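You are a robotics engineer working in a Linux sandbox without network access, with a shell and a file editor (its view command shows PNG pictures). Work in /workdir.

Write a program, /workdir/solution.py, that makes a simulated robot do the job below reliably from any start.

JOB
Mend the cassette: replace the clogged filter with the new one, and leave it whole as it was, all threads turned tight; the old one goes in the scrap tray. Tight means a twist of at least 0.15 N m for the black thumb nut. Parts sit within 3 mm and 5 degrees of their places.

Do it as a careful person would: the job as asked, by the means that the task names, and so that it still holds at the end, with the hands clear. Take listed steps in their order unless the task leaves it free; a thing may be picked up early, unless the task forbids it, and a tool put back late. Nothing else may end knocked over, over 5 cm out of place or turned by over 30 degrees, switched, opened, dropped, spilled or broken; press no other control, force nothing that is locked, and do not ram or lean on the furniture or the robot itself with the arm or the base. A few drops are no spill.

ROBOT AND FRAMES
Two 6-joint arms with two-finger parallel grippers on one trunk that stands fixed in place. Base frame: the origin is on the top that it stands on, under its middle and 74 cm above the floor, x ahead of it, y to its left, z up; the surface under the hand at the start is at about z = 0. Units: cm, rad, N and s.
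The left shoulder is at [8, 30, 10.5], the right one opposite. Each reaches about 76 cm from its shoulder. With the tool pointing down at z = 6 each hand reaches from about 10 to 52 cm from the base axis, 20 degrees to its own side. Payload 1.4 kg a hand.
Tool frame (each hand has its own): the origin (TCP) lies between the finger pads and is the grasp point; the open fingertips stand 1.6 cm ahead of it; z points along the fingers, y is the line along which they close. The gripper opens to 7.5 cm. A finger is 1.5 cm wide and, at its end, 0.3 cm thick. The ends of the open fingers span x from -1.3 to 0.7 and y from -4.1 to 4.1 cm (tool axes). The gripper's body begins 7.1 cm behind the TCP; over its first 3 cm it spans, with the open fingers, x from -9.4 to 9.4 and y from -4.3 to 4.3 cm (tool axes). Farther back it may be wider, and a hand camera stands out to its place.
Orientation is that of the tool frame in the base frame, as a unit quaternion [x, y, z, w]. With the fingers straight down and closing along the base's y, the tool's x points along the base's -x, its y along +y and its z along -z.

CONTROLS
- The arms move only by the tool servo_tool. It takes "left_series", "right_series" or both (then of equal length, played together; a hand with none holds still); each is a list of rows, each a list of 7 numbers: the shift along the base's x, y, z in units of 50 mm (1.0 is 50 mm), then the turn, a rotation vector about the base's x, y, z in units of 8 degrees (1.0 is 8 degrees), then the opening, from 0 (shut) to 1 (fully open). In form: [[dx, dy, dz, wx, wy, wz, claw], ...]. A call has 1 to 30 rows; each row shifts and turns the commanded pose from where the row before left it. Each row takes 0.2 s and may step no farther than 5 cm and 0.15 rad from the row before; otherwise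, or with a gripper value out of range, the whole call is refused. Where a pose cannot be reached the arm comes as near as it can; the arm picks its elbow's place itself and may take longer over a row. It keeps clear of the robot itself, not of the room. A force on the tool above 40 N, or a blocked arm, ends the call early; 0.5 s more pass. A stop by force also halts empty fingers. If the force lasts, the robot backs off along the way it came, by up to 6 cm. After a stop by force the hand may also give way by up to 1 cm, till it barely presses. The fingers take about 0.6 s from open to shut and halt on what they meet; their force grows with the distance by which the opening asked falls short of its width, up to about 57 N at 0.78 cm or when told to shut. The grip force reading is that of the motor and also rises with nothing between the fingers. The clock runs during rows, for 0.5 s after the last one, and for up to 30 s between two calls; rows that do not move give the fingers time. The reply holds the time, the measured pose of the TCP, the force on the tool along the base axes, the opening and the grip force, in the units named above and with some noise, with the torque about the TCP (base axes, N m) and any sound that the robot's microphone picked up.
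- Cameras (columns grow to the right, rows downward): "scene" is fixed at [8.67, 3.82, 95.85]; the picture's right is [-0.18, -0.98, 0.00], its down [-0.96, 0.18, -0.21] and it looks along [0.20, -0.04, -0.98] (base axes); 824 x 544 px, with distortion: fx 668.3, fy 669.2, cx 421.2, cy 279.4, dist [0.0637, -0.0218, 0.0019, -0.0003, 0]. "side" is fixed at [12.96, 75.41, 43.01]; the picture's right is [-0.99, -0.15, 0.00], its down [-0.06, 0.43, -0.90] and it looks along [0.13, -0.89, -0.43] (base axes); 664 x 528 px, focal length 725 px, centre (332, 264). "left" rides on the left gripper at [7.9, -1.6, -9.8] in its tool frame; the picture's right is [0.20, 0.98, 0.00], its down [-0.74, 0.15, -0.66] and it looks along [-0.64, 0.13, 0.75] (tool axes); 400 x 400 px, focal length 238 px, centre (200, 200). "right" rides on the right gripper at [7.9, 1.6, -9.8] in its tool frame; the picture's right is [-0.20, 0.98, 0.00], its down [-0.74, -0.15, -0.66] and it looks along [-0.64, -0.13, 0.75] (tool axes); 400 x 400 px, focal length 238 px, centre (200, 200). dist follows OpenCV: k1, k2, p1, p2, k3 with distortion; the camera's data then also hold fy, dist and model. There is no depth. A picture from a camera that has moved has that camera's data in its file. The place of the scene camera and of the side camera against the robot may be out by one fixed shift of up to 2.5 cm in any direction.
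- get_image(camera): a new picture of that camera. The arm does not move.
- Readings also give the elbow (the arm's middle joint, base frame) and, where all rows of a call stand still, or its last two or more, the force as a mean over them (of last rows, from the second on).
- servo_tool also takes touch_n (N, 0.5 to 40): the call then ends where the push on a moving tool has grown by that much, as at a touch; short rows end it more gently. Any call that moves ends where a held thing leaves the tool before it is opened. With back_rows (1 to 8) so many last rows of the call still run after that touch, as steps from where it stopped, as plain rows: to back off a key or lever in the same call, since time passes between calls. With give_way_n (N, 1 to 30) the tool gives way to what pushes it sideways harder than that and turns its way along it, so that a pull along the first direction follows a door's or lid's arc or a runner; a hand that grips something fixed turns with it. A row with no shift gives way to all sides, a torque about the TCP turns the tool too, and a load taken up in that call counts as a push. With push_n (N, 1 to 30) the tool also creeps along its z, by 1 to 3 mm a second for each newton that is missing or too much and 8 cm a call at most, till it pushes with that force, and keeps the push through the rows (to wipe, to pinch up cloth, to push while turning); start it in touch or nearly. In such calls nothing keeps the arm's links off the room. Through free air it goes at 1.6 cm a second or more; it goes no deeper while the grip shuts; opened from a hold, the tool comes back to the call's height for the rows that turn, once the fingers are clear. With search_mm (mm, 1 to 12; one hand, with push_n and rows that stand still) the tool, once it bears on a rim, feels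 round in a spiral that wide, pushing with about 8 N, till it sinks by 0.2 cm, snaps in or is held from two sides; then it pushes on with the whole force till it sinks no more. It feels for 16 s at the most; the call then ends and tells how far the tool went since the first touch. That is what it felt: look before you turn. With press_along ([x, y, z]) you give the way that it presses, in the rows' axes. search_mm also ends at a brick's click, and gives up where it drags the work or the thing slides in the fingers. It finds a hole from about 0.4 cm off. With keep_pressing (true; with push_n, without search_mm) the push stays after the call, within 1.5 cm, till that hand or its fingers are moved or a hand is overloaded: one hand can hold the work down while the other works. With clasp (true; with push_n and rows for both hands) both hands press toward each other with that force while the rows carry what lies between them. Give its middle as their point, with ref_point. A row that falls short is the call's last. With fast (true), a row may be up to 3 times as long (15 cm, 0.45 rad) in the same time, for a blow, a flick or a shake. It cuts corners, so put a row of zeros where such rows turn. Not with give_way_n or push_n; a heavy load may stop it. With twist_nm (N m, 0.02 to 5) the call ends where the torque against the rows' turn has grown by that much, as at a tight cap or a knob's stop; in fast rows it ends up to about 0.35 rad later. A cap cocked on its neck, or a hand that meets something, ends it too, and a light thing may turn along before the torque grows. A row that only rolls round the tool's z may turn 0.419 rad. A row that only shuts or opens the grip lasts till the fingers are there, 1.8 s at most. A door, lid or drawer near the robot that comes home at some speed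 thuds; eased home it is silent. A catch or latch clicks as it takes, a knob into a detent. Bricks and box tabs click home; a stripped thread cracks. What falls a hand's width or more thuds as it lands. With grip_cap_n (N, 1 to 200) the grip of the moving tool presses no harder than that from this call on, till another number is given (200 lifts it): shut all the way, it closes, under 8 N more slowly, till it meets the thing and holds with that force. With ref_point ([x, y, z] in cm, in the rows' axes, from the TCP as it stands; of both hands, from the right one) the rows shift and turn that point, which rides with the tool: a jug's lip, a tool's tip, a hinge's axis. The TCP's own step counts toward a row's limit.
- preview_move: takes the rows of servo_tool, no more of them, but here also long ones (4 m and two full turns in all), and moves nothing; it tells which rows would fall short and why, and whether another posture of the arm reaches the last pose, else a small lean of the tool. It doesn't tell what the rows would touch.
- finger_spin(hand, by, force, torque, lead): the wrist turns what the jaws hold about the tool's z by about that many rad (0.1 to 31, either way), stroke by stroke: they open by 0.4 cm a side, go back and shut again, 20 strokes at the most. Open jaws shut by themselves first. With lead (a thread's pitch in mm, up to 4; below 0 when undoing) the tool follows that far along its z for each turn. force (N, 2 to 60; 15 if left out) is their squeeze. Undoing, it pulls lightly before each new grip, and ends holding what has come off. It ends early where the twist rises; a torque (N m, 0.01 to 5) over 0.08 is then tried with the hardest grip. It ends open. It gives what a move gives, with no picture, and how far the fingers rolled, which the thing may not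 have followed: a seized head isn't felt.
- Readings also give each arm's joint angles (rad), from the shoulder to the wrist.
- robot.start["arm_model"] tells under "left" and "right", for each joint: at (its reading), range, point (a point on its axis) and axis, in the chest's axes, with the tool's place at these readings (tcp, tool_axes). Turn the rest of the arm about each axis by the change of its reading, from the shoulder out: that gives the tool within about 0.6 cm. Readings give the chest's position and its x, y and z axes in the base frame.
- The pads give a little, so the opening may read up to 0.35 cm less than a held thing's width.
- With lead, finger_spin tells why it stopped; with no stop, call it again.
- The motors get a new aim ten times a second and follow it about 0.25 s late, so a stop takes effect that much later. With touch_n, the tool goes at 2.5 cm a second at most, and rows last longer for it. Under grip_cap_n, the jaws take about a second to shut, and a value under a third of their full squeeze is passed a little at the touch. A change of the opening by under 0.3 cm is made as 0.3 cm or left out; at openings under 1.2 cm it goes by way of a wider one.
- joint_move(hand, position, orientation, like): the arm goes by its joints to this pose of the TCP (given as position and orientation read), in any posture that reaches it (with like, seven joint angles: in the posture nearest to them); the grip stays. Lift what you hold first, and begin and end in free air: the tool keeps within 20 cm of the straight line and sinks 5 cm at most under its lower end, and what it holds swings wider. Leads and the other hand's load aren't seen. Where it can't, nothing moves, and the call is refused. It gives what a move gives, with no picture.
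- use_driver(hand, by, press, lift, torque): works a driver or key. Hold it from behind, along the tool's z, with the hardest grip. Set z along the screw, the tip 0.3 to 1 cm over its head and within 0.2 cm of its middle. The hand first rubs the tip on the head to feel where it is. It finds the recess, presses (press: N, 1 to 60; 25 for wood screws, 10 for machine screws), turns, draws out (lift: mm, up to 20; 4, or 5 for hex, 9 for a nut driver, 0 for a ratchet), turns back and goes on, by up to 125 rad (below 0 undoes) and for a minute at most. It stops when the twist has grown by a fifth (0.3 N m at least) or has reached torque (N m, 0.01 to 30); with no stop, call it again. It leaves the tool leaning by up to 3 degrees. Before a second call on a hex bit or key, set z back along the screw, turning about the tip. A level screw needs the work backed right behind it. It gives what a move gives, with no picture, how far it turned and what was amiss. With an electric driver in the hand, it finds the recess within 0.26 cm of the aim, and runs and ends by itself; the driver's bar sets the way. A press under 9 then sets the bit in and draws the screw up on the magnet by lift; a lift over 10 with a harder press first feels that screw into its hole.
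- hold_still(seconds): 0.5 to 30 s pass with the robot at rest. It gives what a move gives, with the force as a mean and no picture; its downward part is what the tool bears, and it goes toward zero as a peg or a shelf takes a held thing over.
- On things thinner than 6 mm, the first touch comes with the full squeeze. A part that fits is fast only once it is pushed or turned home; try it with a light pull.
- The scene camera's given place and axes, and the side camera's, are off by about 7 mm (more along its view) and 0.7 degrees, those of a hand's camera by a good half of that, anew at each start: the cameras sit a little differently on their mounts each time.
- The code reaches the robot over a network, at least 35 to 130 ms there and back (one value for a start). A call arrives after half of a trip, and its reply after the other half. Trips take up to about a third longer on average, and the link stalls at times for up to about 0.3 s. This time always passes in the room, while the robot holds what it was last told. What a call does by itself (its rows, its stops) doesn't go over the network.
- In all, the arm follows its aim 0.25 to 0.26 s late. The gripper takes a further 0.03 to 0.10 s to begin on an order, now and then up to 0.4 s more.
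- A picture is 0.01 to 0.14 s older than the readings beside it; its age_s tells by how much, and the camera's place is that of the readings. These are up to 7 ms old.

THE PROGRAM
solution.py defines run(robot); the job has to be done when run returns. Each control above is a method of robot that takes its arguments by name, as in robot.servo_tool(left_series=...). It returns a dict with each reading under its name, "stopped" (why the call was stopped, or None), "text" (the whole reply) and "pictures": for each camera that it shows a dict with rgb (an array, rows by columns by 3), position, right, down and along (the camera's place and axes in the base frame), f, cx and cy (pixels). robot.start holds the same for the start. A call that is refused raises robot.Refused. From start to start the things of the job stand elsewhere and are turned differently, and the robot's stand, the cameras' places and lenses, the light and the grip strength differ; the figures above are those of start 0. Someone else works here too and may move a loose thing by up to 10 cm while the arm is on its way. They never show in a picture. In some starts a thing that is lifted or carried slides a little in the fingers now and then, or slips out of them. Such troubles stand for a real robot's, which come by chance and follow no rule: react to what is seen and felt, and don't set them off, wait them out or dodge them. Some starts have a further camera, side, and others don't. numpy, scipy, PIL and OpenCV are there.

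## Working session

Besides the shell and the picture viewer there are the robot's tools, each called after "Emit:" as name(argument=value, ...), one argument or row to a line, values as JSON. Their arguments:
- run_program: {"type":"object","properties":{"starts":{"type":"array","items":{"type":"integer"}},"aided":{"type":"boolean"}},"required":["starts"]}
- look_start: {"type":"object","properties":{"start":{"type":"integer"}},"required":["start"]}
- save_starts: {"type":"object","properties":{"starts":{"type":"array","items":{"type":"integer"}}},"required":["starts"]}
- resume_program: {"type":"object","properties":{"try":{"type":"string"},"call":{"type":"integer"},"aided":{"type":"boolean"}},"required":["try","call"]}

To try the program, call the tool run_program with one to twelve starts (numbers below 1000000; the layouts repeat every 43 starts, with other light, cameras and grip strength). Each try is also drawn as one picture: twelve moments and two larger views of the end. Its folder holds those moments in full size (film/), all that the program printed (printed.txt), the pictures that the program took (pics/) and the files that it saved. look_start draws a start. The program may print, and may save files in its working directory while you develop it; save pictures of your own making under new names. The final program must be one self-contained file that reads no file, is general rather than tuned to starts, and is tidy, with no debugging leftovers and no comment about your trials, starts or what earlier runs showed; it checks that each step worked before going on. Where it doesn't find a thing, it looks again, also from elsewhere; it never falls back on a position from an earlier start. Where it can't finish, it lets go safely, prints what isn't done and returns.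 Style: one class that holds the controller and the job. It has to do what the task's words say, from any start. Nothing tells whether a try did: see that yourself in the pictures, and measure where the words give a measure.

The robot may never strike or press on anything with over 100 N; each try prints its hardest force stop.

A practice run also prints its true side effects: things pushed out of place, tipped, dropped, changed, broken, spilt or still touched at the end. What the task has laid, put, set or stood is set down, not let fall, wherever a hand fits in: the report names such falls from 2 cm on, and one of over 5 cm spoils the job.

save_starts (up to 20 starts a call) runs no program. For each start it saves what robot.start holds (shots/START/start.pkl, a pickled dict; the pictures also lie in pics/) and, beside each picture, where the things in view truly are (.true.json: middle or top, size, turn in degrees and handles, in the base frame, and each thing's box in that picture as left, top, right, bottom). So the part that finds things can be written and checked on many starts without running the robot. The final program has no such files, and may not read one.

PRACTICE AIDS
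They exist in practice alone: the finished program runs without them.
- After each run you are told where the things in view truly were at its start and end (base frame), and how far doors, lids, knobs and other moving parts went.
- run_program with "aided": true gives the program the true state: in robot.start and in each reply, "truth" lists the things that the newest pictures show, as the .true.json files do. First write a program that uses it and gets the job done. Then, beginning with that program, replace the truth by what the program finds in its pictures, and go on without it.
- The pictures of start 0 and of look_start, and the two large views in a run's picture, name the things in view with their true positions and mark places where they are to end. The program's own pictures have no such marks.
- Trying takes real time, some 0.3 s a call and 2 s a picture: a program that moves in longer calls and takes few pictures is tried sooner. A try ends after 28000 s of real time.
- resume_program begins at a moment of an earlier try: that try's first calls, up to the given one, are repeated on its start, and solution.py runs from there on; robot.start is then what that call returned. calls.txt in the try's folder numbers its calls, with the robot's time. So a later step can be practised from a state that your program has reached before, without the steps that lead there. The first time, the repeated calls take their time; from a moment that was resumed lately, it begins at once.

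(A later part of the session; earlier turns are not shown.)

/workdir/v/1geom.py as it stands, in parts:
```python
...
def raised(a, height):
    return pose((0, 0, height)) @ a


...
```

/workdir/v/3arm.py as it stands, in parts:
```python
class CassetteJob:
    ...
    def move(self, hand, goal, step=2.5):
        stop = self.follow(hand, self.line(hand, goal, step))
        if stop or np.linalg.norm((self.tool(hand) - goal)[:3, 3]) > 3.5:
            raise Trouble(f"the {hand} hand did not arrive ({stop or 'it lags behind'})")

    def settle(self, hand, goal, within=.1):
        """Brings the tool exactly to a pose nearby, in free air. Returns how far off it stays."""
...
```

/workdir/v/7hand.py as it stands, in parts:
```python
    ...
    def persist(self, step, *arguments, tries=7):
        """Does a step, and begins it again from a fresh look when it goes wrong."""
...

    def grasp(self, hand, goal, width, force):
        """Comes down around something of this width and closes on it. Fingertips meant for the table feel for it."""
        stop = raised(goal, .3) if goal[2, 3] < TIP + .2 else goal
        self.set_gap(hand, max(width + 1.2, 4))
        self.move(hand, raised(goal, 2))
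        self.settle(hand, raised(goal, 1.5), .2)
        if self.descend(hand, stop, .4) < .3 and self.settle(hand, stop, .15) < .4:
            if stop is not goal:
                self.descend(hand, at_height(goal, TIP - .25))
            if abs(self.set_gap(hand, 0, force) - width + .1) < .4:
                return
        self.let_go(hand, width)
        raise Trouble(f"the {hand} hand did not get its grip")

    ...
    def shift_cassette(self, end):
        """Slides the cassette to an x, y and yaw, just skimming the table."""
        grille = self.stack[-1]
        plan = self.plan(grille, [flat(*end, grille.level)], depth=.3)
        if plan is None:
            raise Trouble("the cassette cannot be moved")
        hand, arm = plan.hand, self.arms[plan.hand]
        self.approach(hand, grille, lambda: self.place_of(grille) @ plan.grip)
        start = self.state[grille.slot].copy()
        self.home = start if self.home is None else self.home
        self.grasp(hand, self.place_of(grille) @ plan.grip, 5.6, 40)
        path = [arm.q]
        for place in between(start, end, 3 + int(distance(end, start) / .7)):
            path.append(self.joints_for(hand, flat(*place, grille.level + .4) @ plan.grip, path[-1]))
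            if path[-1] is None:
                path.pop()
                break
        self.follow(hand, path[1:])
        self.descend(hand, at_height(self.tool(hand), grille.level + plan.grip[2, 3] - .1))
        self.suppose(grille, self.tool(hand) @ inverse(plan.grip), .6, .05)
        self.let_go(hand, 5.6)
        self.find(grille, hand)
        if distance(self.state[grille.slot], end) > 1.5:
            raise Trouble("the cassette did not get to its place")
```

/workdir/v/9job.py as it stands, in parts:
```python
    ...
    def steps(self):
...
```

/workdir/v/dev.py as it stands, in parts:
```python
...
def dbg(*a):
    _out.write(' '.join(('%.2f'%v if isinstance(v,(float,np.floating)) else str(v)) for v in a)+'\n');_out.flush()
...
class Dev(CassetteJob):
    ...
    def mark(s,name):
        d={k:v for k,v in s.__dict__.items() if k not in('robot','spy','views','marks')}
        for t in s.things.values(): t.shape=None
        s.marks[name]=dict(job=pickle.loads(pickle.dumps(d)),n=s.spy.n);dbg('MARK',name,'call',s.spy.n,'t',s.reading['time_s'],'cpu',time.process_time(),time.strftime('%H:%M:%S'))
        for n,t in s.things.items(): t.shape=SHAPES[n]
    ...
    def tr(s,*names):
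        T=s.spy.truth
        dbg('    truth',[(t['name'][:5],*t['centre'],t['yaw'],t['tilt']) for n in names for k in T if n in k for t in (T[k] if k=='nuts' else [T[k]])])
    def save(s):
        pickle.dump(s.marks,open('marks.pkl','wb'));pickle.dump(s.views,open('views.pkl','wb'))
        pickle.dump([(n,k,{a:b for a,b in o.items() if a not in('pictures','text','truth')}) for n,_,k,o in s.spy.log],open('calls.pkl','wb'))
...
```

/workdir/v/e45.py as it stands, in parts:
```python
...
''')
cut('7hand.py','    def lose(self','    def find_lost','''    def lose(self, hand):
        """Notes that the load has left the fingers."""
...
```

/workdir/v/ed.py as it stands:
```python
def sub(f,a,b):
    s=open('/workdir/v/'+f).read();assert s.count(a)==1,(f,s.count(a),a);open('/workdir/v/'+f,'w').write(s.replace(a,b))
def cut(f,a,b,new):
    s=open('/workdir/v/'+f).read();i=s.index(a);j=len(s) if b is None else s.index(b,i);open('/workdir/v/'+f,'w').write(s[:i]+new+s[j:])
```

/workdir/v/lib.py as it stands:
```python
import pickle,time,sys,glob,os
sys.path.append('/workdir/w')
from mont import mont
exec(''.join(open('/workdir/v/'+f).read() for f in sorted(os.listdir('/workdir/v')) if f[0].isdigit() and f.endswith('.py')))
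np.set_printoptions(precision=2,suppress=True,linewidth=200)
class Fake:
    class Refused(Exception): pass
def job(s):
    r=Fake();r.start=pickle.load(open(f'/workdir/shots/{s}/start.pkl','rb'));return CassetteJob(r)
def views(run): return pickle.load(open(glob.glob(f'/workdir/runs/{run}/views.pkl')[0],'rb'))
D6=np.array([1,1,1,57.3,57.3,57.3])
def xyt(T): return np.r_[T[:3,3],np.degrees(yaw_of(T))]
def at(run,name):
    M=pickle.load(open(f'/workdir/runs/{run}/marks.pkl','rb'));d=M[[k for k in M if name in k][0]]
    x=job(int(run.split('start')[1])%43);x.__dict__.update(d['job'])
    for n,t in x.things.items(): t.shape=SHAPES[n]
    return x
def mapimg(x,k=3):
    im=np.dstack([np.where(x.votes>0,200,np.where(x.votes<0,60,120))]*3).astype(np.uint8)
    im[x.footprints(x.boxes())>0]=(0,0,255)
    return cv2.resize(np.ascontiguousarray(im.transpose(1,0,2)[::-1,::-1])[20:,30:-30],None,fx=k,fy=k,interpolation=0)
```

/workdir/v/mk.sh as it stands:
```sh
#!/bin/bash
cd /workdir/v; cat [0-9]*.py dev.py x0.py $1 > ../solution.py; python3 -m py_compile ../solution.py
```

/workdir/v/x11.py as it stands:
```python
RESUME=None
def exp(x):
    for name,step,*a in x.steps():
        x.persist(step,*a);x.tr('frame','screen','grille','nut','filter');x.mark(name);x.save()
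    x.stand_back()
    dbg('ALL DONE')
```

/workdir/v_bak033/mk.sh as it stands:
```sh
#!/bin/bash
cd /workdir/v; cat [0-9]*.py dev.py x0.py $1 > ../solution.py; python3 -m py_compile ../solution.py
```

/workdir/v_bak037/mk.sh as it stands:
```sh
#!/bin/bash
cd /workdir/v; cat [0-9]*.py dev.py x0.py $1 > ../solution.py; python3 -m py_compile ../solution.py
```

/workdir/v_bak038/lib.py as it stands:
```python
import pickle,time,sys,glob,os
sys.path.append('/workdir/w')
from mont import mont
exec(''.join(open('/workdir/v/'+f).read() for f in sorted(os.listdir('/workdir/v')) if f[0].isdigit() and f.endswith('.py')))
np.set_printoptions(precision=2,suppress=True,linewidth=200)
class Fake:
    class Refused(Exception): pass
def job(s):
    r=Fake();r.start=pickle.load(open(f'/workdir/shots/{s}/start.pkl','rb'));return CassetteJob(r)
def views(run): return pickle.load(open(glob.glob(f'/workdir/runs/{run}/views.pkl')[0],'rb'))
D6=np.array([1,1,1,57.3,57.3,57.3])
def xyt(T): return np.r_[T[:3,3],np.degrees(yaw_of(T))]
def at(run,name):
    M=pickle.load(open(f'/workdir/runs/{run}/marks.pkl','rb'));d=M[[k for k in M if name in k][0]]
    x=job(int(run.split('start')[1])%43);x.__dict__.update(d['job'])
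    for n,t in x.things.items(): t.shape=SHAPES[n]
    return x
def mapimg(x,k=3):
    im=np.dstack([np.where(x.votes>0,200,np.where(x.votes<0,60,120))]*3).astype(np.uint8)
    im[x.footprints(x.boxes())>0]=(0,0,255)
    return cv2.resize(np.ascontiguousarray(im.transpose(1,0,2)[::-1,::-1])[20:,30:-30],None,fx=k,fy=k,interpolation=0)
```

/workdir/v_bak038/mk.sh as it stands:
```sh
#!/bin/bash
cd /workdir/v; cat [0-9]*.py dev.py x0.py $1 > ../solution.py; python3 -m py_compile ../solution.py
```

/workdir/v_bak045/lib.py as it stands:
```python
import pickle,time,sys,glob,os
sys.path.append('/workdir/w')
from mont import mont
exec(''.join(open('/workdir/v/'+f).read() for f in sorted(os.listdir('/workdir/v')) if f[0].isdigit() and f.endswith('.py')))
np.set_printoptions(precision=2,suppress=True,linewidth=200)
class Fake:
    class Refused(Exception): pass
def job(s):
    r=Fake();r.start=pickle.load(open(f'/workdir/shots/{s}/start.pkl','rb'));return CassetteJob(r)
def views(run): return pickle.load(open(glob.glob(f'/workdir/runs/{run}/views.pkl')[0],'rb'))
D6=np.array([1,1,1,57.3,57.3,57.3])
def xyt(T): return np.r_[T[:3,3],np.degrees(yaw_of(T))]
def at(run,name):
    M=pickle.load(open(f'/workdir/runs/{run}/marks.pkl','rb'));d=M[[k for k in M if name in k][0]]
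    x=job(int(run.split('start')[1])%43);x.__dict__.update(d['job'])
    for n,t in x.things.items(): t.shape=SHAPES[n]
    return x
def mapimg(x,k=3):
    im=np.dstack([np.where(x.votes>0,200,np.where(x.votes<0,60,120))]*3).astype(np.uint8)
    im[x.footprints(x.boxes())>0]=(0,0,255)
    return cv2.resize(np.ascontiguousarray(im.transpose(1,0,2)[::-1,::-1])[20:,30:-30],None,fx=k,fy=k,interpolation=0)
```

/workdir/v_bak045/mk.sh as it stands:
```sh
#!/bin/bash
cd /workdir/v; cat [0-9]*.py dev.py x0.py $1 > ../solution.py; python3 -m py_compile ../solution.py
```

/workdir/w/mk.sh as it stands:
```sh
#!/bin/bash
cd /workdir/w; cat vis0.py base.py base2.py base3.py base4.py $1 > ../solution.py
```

```bash
cd /workdir/runs; awk '/MARK put in the new filter/{f=1} /MARK put in the screen/{f=0} f' 045_start98/dbg.txt | grep -v "learn\|settle\|locate" | cut -c1-150 | head -70; grep -h -i -E "drop|fall|fell|thud" 045*/printed.txt | head
```

```text
MARK put in the new filter call 414 t 814.20 cpu 27.38 05:30:31
build_in screen @ 414 814.20
 take screen .. @ 414 814.20
  recognise view screen -> 0.11
  grasp left [ 26.84  31.99   1.55 179.85] 5.60 20 @ 417 819.40
   descend left [ 26.84  31.99   1.85 179.85] 0.40 -> -0.03
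   descend left [ 26.84  31.99   1.3  179.85] -> 0.23
   !! 425 836.30 {'stopped': 'stopped in row 6 (left hand): the held thing left the tool; the commanded pose is now the measured one'}
PRINT Trying again: the screen slipped out of the left hand.
find screen @ 429 841.70
  recognise view screen -> 0.19
  recognise view screen -> 0.17
build_in screen @ 433 849.00
 take screen .. @ 433 849.00
  recognise view screen -> 0.05
  grasp left [  26.97   31.96    1.54 -179.38] 5.60 20 @ 436 854.60
   descend left [  26.97   31.96    1.84 -179.38] 0.40 -> -0.04
   descend left [  26.97   31.96    1.3  -179.38] -> 0.24
    grasp 84 [ 0.03  0.02 -0.03  0.02 -0.04  0.06]
    grasp 85 [0. 0. 0. 0. 0. 0.]
  recognise view new filter -> 0.07
 guide_home left [ 23.97   1.89   2.7  -71.95] 2.90 @ 448 876.40
   !! 449 877.30 {'stopped': 'stopped in row 1 (left hand): the held thing left the tool; the commanded pose is now the measured one'}
PRINT Trying again: the screen slipped out of the left hand.
find screen @ 453 882.50
  recognise view screen -> 3.67
  recognise view screen -> 0.11
build_in screen @ 457 890.40
 take screen .. @ 457 890.40
  recognise view screen -> 0.10
  grasp left [ 31.97   3.29   3.41 134.81] 5.60 20 @ 460 896.30
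   descend left [ 31.97   3.29   3.41 134.81] 0.40 -> -0.04
   !! 468 913.60 {'stopped': 'stopped in row 5 (left hand): the held thing left the tool; the commanded pose is now the measured one'}
PRINT Trying again: the screen slipped out of the left hand.
find screen @ 471 918.10
  recognise view screen -> 2.94
  recognise view screen -> 0.07
build_in screen @ 475 926.30
 take screen .. @ 475 926.30
  recognise view screen -> 0.02
  grasp left [ 33.15   3.51   2.55 125.01] 5.60 20 @ 478 931.90
   descend left [ 33.15   3.51   2.55 125.01] 0.40 -> 0.06
    grasp 92 [ 0.03  0.01 -0.04 -0.45  0.31 -0.33]
    grasp 93 [ 0.   -0.   -0.01 -0.22  0.06 -0.03]
  recognise view new filter -> 0.03
    grasp 94 [-0.01  0.01  0.02  0.21 -0.13  0.03]
  recognise view new filter -> 0.04
 guide_home left [ 23.91   1.88   2.7  -72.02] 2.90 @ 492 955.00
    grasp 95 [ 0.01 -0.01  0.01 -0.16 -0.06 -0.03]
  descend left [ 23.87   1.9    6.91 108.34] -> 0.02
     grasp 96 [-0.    0.    0.01  0.04 -0.02  0.03]
  sunk left [ 23.87   1.9    6.91 108.34] 0.25 -> True
  descend left [ 23.87   1.9    4.4  108.3 ] -> 0.07
     grasp 97 [ 0.    0.    0.    0.07 -0.16 -0.02]
  sunk left [ 23.87   1.9    4.4  108.3 ] 0.50 -> True
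    truth [('casse', 24.2, 1.9, 2.8, -71.0, 0), ('dust ', 24.2, 2.0, 3.1, -71.0, 0), ('grill', 36.0, 12.6, 0.4, -95.0, 0), ('black', 17.3, -5.9, 0.7, 
```

```bash
cd /workdir/runs; for d in 0[23]*_start* 045*; do if [ -f $d/dbg.txt ] && ! grep -q "PRINT DROP" $d/dbg.txt && ! head -1 $d/dbg.txt | grep -q '^{'; then s=$(grep -E "slipped out" $d/dbg.txt | sed 's/.*the \(.*\) slipped out of the \(.\).*/\1-\2/' | tr '\n' ','); t=$(grep "left the tool" $d/dbg.txt | awk '{printf "%s(r%s) ",$3,$8}'); [ -n "$s" ] && echo "$d $s $t"; fi; done; ls -d 0[23]*_start* | wc -l; grep -v "^$" /workdir/v/2shape.py | sed -n 25,58p
```

```text
026_start0 screen-r, 685.90(r4) 
029_start5 screen-r, 352.40(r8) 424.10(r8) 759.20(r1) again:(rnot) 
033_start16 screen-r, 770.10(r5) 
033_start27 grille-r, 559.20(r5) 
037_start20 screen-r, 820.70(r17) 
037_start28 grille-l,grille-l,grille-l, 562.20(r7) 871.10(r17) 908.80(r4) 
038_start66 grille-r, 954.70(r8) 
038_start81 grille-l, 603.20(r4) 
038_start84 left nut-l, 386.10(r10) 392.60(r4) 402.90(r6) 
045_start86 screen-l, 824.30(r6) 
045_start87 clogged filter-r,screen-r, 708.00(r13) 893.30(r27) 
045_start91 screen-r, 654.00(r8) 
045_start94 screen-l, 643.80(r7) 
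045_start98 screen-l,screen-l,screen-l, 836.30(r6) 877.30(r1) 913.60(r5) 
86
NUT = shape((2.6, 2.6, 1.4), BLUE, 15, circle(1.28, 1.33, .47, -1, 48))
SHAPES = {
    "grille": shape((22.8, 5.6, .8), RED, 25, rectangle(22.8, 5.6, .8, np.nan),
                    *(rectangle(.9, 4.2, .8, None, -1, .7, .3, (i * SLOT, 0)) for i in range(-6, 7))),
    "screen": shape((22.8, 5.6, .8), (0, -1, 1), 8, rectangle(22.8, 5.6, .8, np.nan),
                    *(rectangle(8.15, 4.55, .8, None, -1, .4, at=(x, 0)) for x in (-4.29, 4.29))),
    "frame": shape((22.8, 6, 2.7), RED, 12,
                   *(rectangle(2.87, 5.55, 2.7, None, 1, .3, .35, (x, 0)) for x in (-9.9, 9.9)),
                   *(rectangle(3, .41, 2.1, at=(x, y)) for x in (-6.9, 6.9) for y in (-2.76, 2.76)),
                   *(rectangle(9, .41, 1, at=(0, y)) for y in (-2.76, 2.76))),
    "tray": shape((21.5, 10, 2.8), (1, -1.6, 0), 15, rectangle(21.5, 10, 2.8, margin=1), floor=0, vague=.3),
    "clogged filter": FILTER, "new filter": FILTER, "left nut": NUT, "right nut": NUT,
}
# Where the next slot would end beyond either end of the grille's row: an edge there gives away a fit that is off by whole slots.
NO_SLOT = np.array([(end * (7 * SLOT + .45), y, .8, .8, end, 0, -1) for end in (-1, 1) for y in np.linspace(-1.75, 1.75, 6)])
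# Straight outlines of the open fingers as the left camera sees them: from, to, side, points.
FINGER_LINES = np.array([
    [.70, -2.43, -5.22, .69, -.68, -1.01, -1, 14], [.66, -.65, -.5, .65, -.36, 1.15, -1, 5],
    [.66, -.22, 1.56, .64, -.08, 1.54, -1, 2], [-.76, .04, 1.07, -6.16, -.3, -4.88, -1, 18],
    [-5.07, .2, -3.69, -.81, -.04, 1.08, 1, 14], [-.45, -.01, 1.45, .3, 0, 1.53, 1, 3],
    [.64, .08, 1.54, .66, .22, 1.56, 1, 2], [.67, .34, 1.15, .66, .77, -1.15, 1, 7],
    [.67, .92, -1.54, .68, 2.23, -4.69, 1, 12], [.59, 2.39, -4.95, .56, 2.44, -6.7, 1, 8],
    [.07, -2.5, -7.05, .05, -.37, -7.05, 0, 8]])
FINGER_HULL = np.array([(x, y, 1.65) for x in (.75, -.7) for y in (-.15, .35)] + [(.75, 1, -1.4)]
                       + [(x, y, z) for x in (.75, -6.4) for y in (-.5, 2.6) for z in (-5, -7.2)])
BODY_HULL = np.array([(x, y, z) for x in (-8, 3) for y in (-6, 6) for z in (-7, -18)])
HAND_BALLS = np.array([(-4.4, 0, -10, 5.5), (2, 0, -10, 4.3), (8.6, 0, -10.5, 3.3), (-4.4, 0, -16.6, 4.5)])  # x, y, z, radius
HAND_OUTLINE = np.array([(-9, -5, -8), (-9, 5, -8), (3, -6, -8), (3, 6, -8), (9.5, -2, -10), (9.5, 2, -10)])
LEFT_CAMERA = pose((7.865, -1.627, -9.766), rotation(turn_of(np.array(
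    [[.2026, -.7385, -.6431], [.9793, .1531, .1327], [0, -.6566, .7542]]))))
def shade(rgb, shape):
    """The picture in a shape's own colour channel."""
    return np.maximum(rgb @ shape.channel, shape.floor)
def chroma(rgb):
```

```bash
cd /workdir/v; cat > x21.py <<'EOF'
RESUME=('045_start98','put in the new filter')
GRIP=45
def exp(x):
    for name,step,*a in x.steps()[8:10]:
        x.persist(step,*a);x.tr('frame','screen','grille','nut','filter');x.mark(name);x.save()
    dbg('ALL DONE')
EOF
./mk.sh x21.py
```

```text
(no output)
```

Emit:
resume_program(
  try="045_start98",
  call=414,
  aided=true,
)

```text
start 98: the program ran to its end; ended at 972 s after 85 calls; force stops 0; side effects: none; picture: runs/048_start98/film.png
truly, at the start (base frame, cm): cassette frame middle [16.0, 1.9, 2.8], turned -51.0 degrees; carbon pad middle [16.0, 1.9, 0.7], turned -51.0 degrees; new filter middle [20.3, 21.5, 0.8], turned 171.0 degrees; dust screen middle [16.0, 1.9, 3.1], turned -51.0 degrees; grille middle [16.0, 1.9, 3.9], turned -51.0 degrees; black thumb nut middle [9.7, 9.7, 5.0], turned -51.0 degrees; black thumb nut middle [22.2, -5.9, 5.0], turned -51.0 degrees; clogged filter middle [16.0, 1.9, 1.9], turned -51.0 degrees; scrap tray top [24.7, -20.2, 0.4], turned -63.0 degrees; battery lid middle [33.7, 44.2, 1.7], turned -90.0 degrees; black battery middle [26.9, 42.0, 1.5], turned -90.0 degrees; scrap tray middle [24.7, -20.2, 1.4], turned -63.0 degrees; black battery middle [26.9, 46.4, 1.5], turned -90.0 degrees; parts board middle [27.9, 49.2, 0.8], turned -90.0 degrees; filter cassette leaflet middle [56.3, 9.2, 13.3], turned -102.0 degrees; infrared window middle [20.3, 44.2, 1.4], turned -87.0 degrees
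truly, at the end (base frame, cm): cassette frame middle [24.2, 2.0, 2.8], turned -71.0 degrees; carbon pad middle [24.2, 2.0, 0.7], turned -71.0 degrees; new filter middle [24.2, 1.9, 1.9], turned 109.0 degrees; dust screen middle [24.1, 2.1, 3.1], turned -71.0 degrees; grille middle [24.1, 2.0, 3.9], turned -71.0 degrees; black thumb nut middle [17.3, -5.9, 0.7], turned -117.0 degrees; black thumb nut middle [37.4, -27.7, 0.7], turned -123.0 degrees; clogged filter middle [24.5, -20.2, 1.2], turned -154.0 degrees; scrap tray top [24.7, -20.2, 0.4], turned -63.0 degrees; scrap tray middle [24.7, -20.2, 1.4], turned -63.0 degrees; filter cassette leaflet middle [56.3, 9.2, 13.3], turned -102.0 degrees; black battery middle [26.9, 42.0, 1.5], turned -90.0 degrees; infrared window middle [20.3, 44.2, 1.4], turned -87.0 degrees; battery lid middle [33.7, 44.2, 1.7], turned -90.0 degrees
```

```bash
cd /workdir/runs; grep -E "PRINT|!!|MARK| grasp " 048*/dbg.txt | cut -c1-150 | head -30
```

```text
  grasp left [ 26.8   31.95   1.55 179.8 ] 5.60 45 @ 417 819.30
    grasp 1 [ 0.12  0.01 -0.11 -0.7  -0.24 -0.33]
    grasp 2 [ 0.01 -0.   -0.02 -0.11  0.09 -0.07]
    grasp 3 [-0.01  0.01  0.02  0.17 -0.1   0.06]
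    grasp 4 [ 0.01 -0.    0.02 -0.17 -0.11  0.04]
     grasp 5 [ 0.01 -0.   -0.01  0.15 -0.02 -0.04]
     grasp 6 [-0.   -0.    0.01  0.09 -0.03 -0.01]
MARK put in the screen call 444 t 870.20 cpu 2.61 07:38:17
  grasp left [36.02 12.16  1.55 83.62] 5.60 45 @ 447 874.20
   !! 456 892.50 {'stopped': 'stopped in row 5 (left hand): the held thing left the tool; the commanded pose is now the measured one'}
PRINT Trying again: the grille slipped out of the left hand.
  grasp left [36.43 11.98  1.51 83.62] 5.60 45 @ 467 912.20
    grasp 11 [ 0.12  0.02 -0.02 -0.17 -0.25 -0.32]
    grasp 12 [ 0.01 -0.   -0.   -0.04 -0.03 -0.03]
    grasp 13 [ 0.    0.01 -0.01  0.03  0.01  0.02]
    grasp 14 [ 0.   -0.01  0.    0.05  0.02 -0.02]
     grasp 15 [ 0.   -0.    0.   -0.05 -0.01 -0.01]
     grasp 16 [ 0.    0.   -0.   -0.02  0.03  0.02]
MARK put in the grille call 499 t 971.80 cpu 7.31 07:40:26
```

```bash
cd /workdir/runs; grep -B14 "something is under" 045_start86/dbg.txt | cut -c1-140; echo; grep -B22 -A6 "something is in the way" 045_start91/dbg.txt | grep -v learn | cut -c1-140; echo; grep -B4 -A8 "way back is not" 045_start86/dbg.txt | grep -v learn| cut -c1-140
```

```text
park screen @ 300 607.00
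 parking_place screen .. .. 2.40 .. -> [ 38.     8.     0.   103.51]
 take screen .. .. @ 300 607.00
     learn 51 shown 0.84 share 0.99 u 2 [ 0.1   0.02  0.07 -0.06  0.09  0.13]
  recognise view screen -> 0.14
  grasp left [ 24.39   4.62   4.5  115.62] 5.60 20 @ 303 610.30
   settle left [ 24.39   4.62   6.   115.62] 0.20 -> 0.07
   descend left [ 24.39   4.62   4.5  115.62] 0.40 -> -0.01
   settle left [ 24.39   4.62   4.5  115.62] 0.15 -> 0.05
    grasp 52 [-0.1  -0.    0.04  0.28  0.21 -0.13]
 set_down left [ 38.     8.     0.   103.51] @ 312 625.20
    grasp 53 [-0.    0.   -0.   -0.04 -0.06 -0.  ]
  settle left [ 37.96   8.1    4.97 103.64] 0.25 -> 0.17
  descend left [ 37.96   8.1    1.62 103.64] 0.40 -> 0.96
PRINT Trying again: something is under the screen.

  settle right [  26.43  -11.09    6.75 -165.87] 0.15 -> 0.11
 stroke_range right -> [-2.03  2.14]
  2.73 t 1419.40 [ 26.25 -10.91   6.36] tilt [-0.1   0.28] head -73.1 F [1.6 0.2 0.3] T [-0.01 -0.1   0.09] gap 2.49 28.20
   !! 691 1431.10 {'stopped': 'stopped in row 14 (right hand): the torque grew by the amount asked; the commanded pose is now the measured o
 tighten right -2.03 @ 691 1431.10
   0.88 t 1435.30 [ 26.33 -11.04   6.17] tilt [-0.2  -0.02] head 39.5 F [ 2.2  3.1 -0.4] T [ 0.2  -0.01  0.31] gap 2.47 59.00
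   0.81 t 1436.20 [ 26.28 -11.08   6.14] tilt [-0.29 -0.17] head 35.7 F [-1.2 -0.9 -0.6] T [ 0.27 -0.05  0.46] gap 2.47 59.10
   0.75 t 1437.00 [ 26.2  -11.09   6.12] tilt [-0.43 -0.24] head 32.3 F [2.4 2.5 0. ] T [ 0.2  -0.11  0.4 ] gap 2.47 59.10
   0.70 t 1437.90 [ 26.05 -11.21   6.11] tilt [-0.47 -0.28] head 29.1 F [0.8 2.9 2.2] T [ 0.09 -0.06  0.41] gap 2.47 58.80
   0.64 t 1438.70 [ 26.09 -11.2    6.13] tilt [-0.57 -0.21] head 26.1 F [-1.   1.6 -1.8] T [ 0.02 -0.1   0.45] gap 2.47 58.90
   0.59 t 1439.60 [ 26.05 -11.19   6.11] tilt [-0.73 -0.44] head 23.2 F [-0.5  1.9 -0.3] T [ 0.35 -0.06  0.47] gap 2.47 59.40
   0.55 t 1440.50 [ 25.96 -11.23   6.1 ] tilt [-1.   -0.44] head 20.7 F [1.1 2.9 0.2] T [ 0.12 -0.07  0.48] gap 2.47 58.70
    truth [('casse', 23.7, -1.5, 2.8, -80.0, 0), ('dust ', 23.8, -1.5, 3.1, -80.0, 0), ('grill', 23.8, -1.6, 3.9, -80.0, 0), ('black', 22.0,
MARK tighten the right nut call 709 t 1451.60 cpu 32.23 05:53:56
find grille @ 709 1451.60
 locate right grille 1 @ 709 1451.60
  recognise view grille -> 0.54
shift_cassette [19.06 -1.15 -0.88] @ 712 1460.90
 recognise view grille -> 0.03
 grasp right [ 23.96  -1.41   3.8  -79.21] 5.60 40 @ 715 1464.00
PRINT Trying again: something is in the way of the right hand.
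find grille @ 723 1477.20
 locate right grille 1 @ 723 1477.20
  recognise view grille -> 0.10
shift_cassette [19.06 -1.15 -0.88] @ 727 1481.50

find grille @ 729 1461.70
 locate left grille 1 @ 729 1461.70
  recognise view grille -> 0.43
PRINT Trying again: the way back is not clear.
find grille @ 767 1517.80
 locate left grille 1 @ 767 1517.80
  recognise view grille -> 0.02
shift_cassette [26.89  0.08  1.18] @ 770 1524.70
 recognise view grille -> 0.03
 grasp left [ 24.51   4.37   3.8  110.15] 5.60 40 @ 773 1527.40
```

```bash
cd /workdir/v; grep -A14 "something is under" ../runs/045_start86/dbg.txt | grep -v learn | cut -c1-160;  grep "truth" ../runs/045_start86/dbg.txt | sed -n 5,6p | cut -c1-330; cat t50.py | head -12; python3 t50.py 045_start91 715 722 right 2>&1 | cut -c1-200; python3 t50.py 045_start86 316 321 left | cut -c1-200
```

```text
PRINT Trying again: something is under the screen.
park screen @ 319 638.30
 parking_place screen .. .. 2.40 .. -> None
 take screen .. @ 319 638.30
 locate left grille @ 319 638.30
    grasp 54 [ 0.05 -0.01  0.02 -0.21 -5.18  0.03]
  recognise view grille -> 0.10
 set_down left [ 16.06  -1.04   0.8  115.08] @ 323 643.50
    grasp 55 [-0.    0.01  0.01  0.11  0.26 -0.04]
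  settle left [ 15.97  -0.86   4.93 115.21] 0.25 -> 0.19
  descend left [ 15.97  -0.86   2.38 115.21] 0.40 -> 0.23
    truth [('casse', 24.9, 4.6, 2.8, -64.0, 0), ('dust ', 16.5, -1.1, 1.2, -65.0, 0), ('grill', 16.5, -1.1, 0.4, -65.0, 0), ('black', 28.5, 33.0, 0.7, -119.0, 0
MARK take off the screen call 335 t 662.60 cpu 19.11 05:27:24
discard clogged filter @ 335 662.60
    truth [('casse', 24.9, 4.6, 2.8, -64.0, 0), ('dust ', 24.9, 4.5, 3.1, -64.0, 0), ('grill', 16.5, -1.1, 0.4, -65.0, 0), ('black', 28.5, 33.0, 0.7, -119.0, 0), ('black', 30.4, -34.1, 0.7, -133.0, 0), ('new f', 37.3, 19.6, 0.8, -151.0, 0), ('clogg', 24.9, 4.6, 1.9, -64.0, 0), ('filte', 60.8, 6.0, 13.3, -92.0, 0)]
    truth [('casse', 24.9, 4.6, 2.8, -64.0, 0), ('dust ', 16.5, -1.1, 1.2, -65.0, 0), ('grill', 16.5, -1.1, 0.4, -65.0, 0), ('black', 28.5, 33.0, 0.7, -119.0, 0), ('black', 30.4, -34.1, 0.7, -133.0, 0), ('new f', 37.3, 19.6, 0.8, -151.0, 0), ('clogg', 24.9, 4.6, 1.9, -64.0, 0), ('filte', 60.8, 6.0, 13.3, -92.0, 0)]
from lib import *
run=sys.argv[1];C=pickle.load(open(f'/workdir/runs/{run}/calls.pkl','rb'));h=sys.argv[4];k2=OTHER[h]
for i in range(int(sys.argv[2]),int(sys.argv[3])):
    n,k,o=C[i]
    r=np.array(k.get(h+'_series',[[0]*7]))
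    print(i+1,len(r),'%.2f'%r[-1,6],o.get(h+'_position'),'roll %.2f'%o.get(h+'_joint angles',[0]*7)[6],'gap',o.get(h+'_finger_gap'),o.get(h+'_finger_force'),'F',o.get(h+'_contact_force'),'T',o.get(h+'_wrist_torque'),'| other',o.get(k2+'_position'),o.get(k2+'_finger_gap'),o.get(k2+'_contact_force'),'STOP' if o.get('stopped') else '')
716 2 0.91 [24.73, -1.83, 9.22] roll -0.58 gap 6.76 0.1 F [0.1, -2.9, -0.9] T [0.04, 0.06, 0.03] | other [25.01, 37.98, 11.91] 7.5 [-2.9, -2.0, -1.9] 
717 4 0.91 [24.64, -1.9, 6.34] roll -0.58 gap 6.76 0.1 F [0.0, 0.3, 1.1] T [-0.02, 0.1, -0.03] | other [25.01, 37.99, 11.92] 7.5 [-2.6, -1.2, -2.5] 
718 8 0.91 [24.66, -1.9, 6.24] roll -0.58 gap 6.76 0.1 F [-0.9, -2.1, 1.6] T [0.09, 0.09, 0.01] | other [25.02, 38.0, 11.93] 7.5 [-1.4, -1.8, -2.2] 
719 8 0.91 [24.53, -1.68, 6.29] roll -0.62 gap 6.76 0.1 F [0.1, -0.9, 4.3] T [0.07, 0.19, -0.03] | other [25.02, 38.0, 11.93] 7.5 [-1.6, -2.1, -2.1] 
720 2 1.00 [24.8, -1.66, 6.41] roll -0.62 gap 7.47 0.2 F [0.3, 0.6, 0.4] T [0.06, 0.09, -0.05] | other [25.05, 38.0, 11.92] 7.5 [-2.4, -1.2, -1.4] 
721 6 1.00 [24.64, -1.96, 7.57] roll -0.62 gap 7.47 0.0 F [-0.8, -0.6, -3.3] T [0.05, -0.08, 0.01] | other [25.05, 38.0, 11.92] 7.5 [-1.6, -1.5, -1.6] 
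722 3 1.00 [24.6, -1.9, 8.22] roll -0.62 gap 7.47 0.0 F [1.9, 3.7, -0.5] T [0.03, 0.04, 0.02] | other [25.06, 38.01, 11.92] 7.5 [-2.2, -2.2, -0.9] 
317 8 0.00 [38.3, 7.66, 5.26] roll -0.65 gap 5.53 16.6 F [5.0, -3.8, -0.6] T [0.13, 0.0, 0.08] | other [25.56, -36.56, 12.13] 7.46 [0.9, -0.3, 0.4] 
318 16 0.00 [38.31, 7.69, 2.84] roll -0.65 gap 5.53 16.5 F [-2.0, 1.4, 3.5] T [-0.06, 0.08, -0.02] | other [25.57, -36.6, 12.14] 7.46 [0.7, 0.4, -1.0] 
319 5 0.00 [38.41, 7.74, 8.63] roll -0.65 gap 5.53 16.2 F [-4.8, 4.0, -3.8] T [-0.04, -0.1, -0.02] | other [25.57, -36.6, 12.14] 7.46 [1.4, 0.1, -0.5] 
320 4 0.00 [35.39, 7.74, 8.79] roll -0.61 gap 5.53 16.4 F [7.4, -5.0, 0.3] T [0.03, 0.0, -0.08] | other [25.57, -36.6, 12.15] 7.46 [0.6, -0.6, -1.1] 
321 10 0.00 [23.89, 1.65, 8.88] roll 0.36 gap 5.53 16.3 F [3.7, -3.9, 1.8] T [0.1, 0.0, -0.09] | other [25.58, -36.6, 12.15] 7.46 [1.1, -0.3, 0.0] 
```

```bash
cd /workdir/v; cat > /tmp/e49.py <<'EOF'
import sys; sys.path.insert(0,'/workdir/v')
from ed import *
sub('7hand.py','''    def grasp(self, hand, goal, width, force):''','''    def grasp(self, hand, goal, width, force, above=1.5):''')
sub('7hand.py','''        self.move(hand, raised(goal, 2))
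        self.settle(hand, raised(goal, 1.5), .2)
''','''        self.move(hand, raised(goal, above + .5))
        self.settle(hand, raised(goal, above), .2)
''')
sub('7hand.py','''plan.grip, 5.6, 40)''','''plan.grip, 5.6, 40, 2.4)''')
EOF
python3 /tmp/e49.py; ./mk.sh x11.py; rm -rf ../v_bak049; cp -r ../v ../v_bak049
```

```text
(no output)
```

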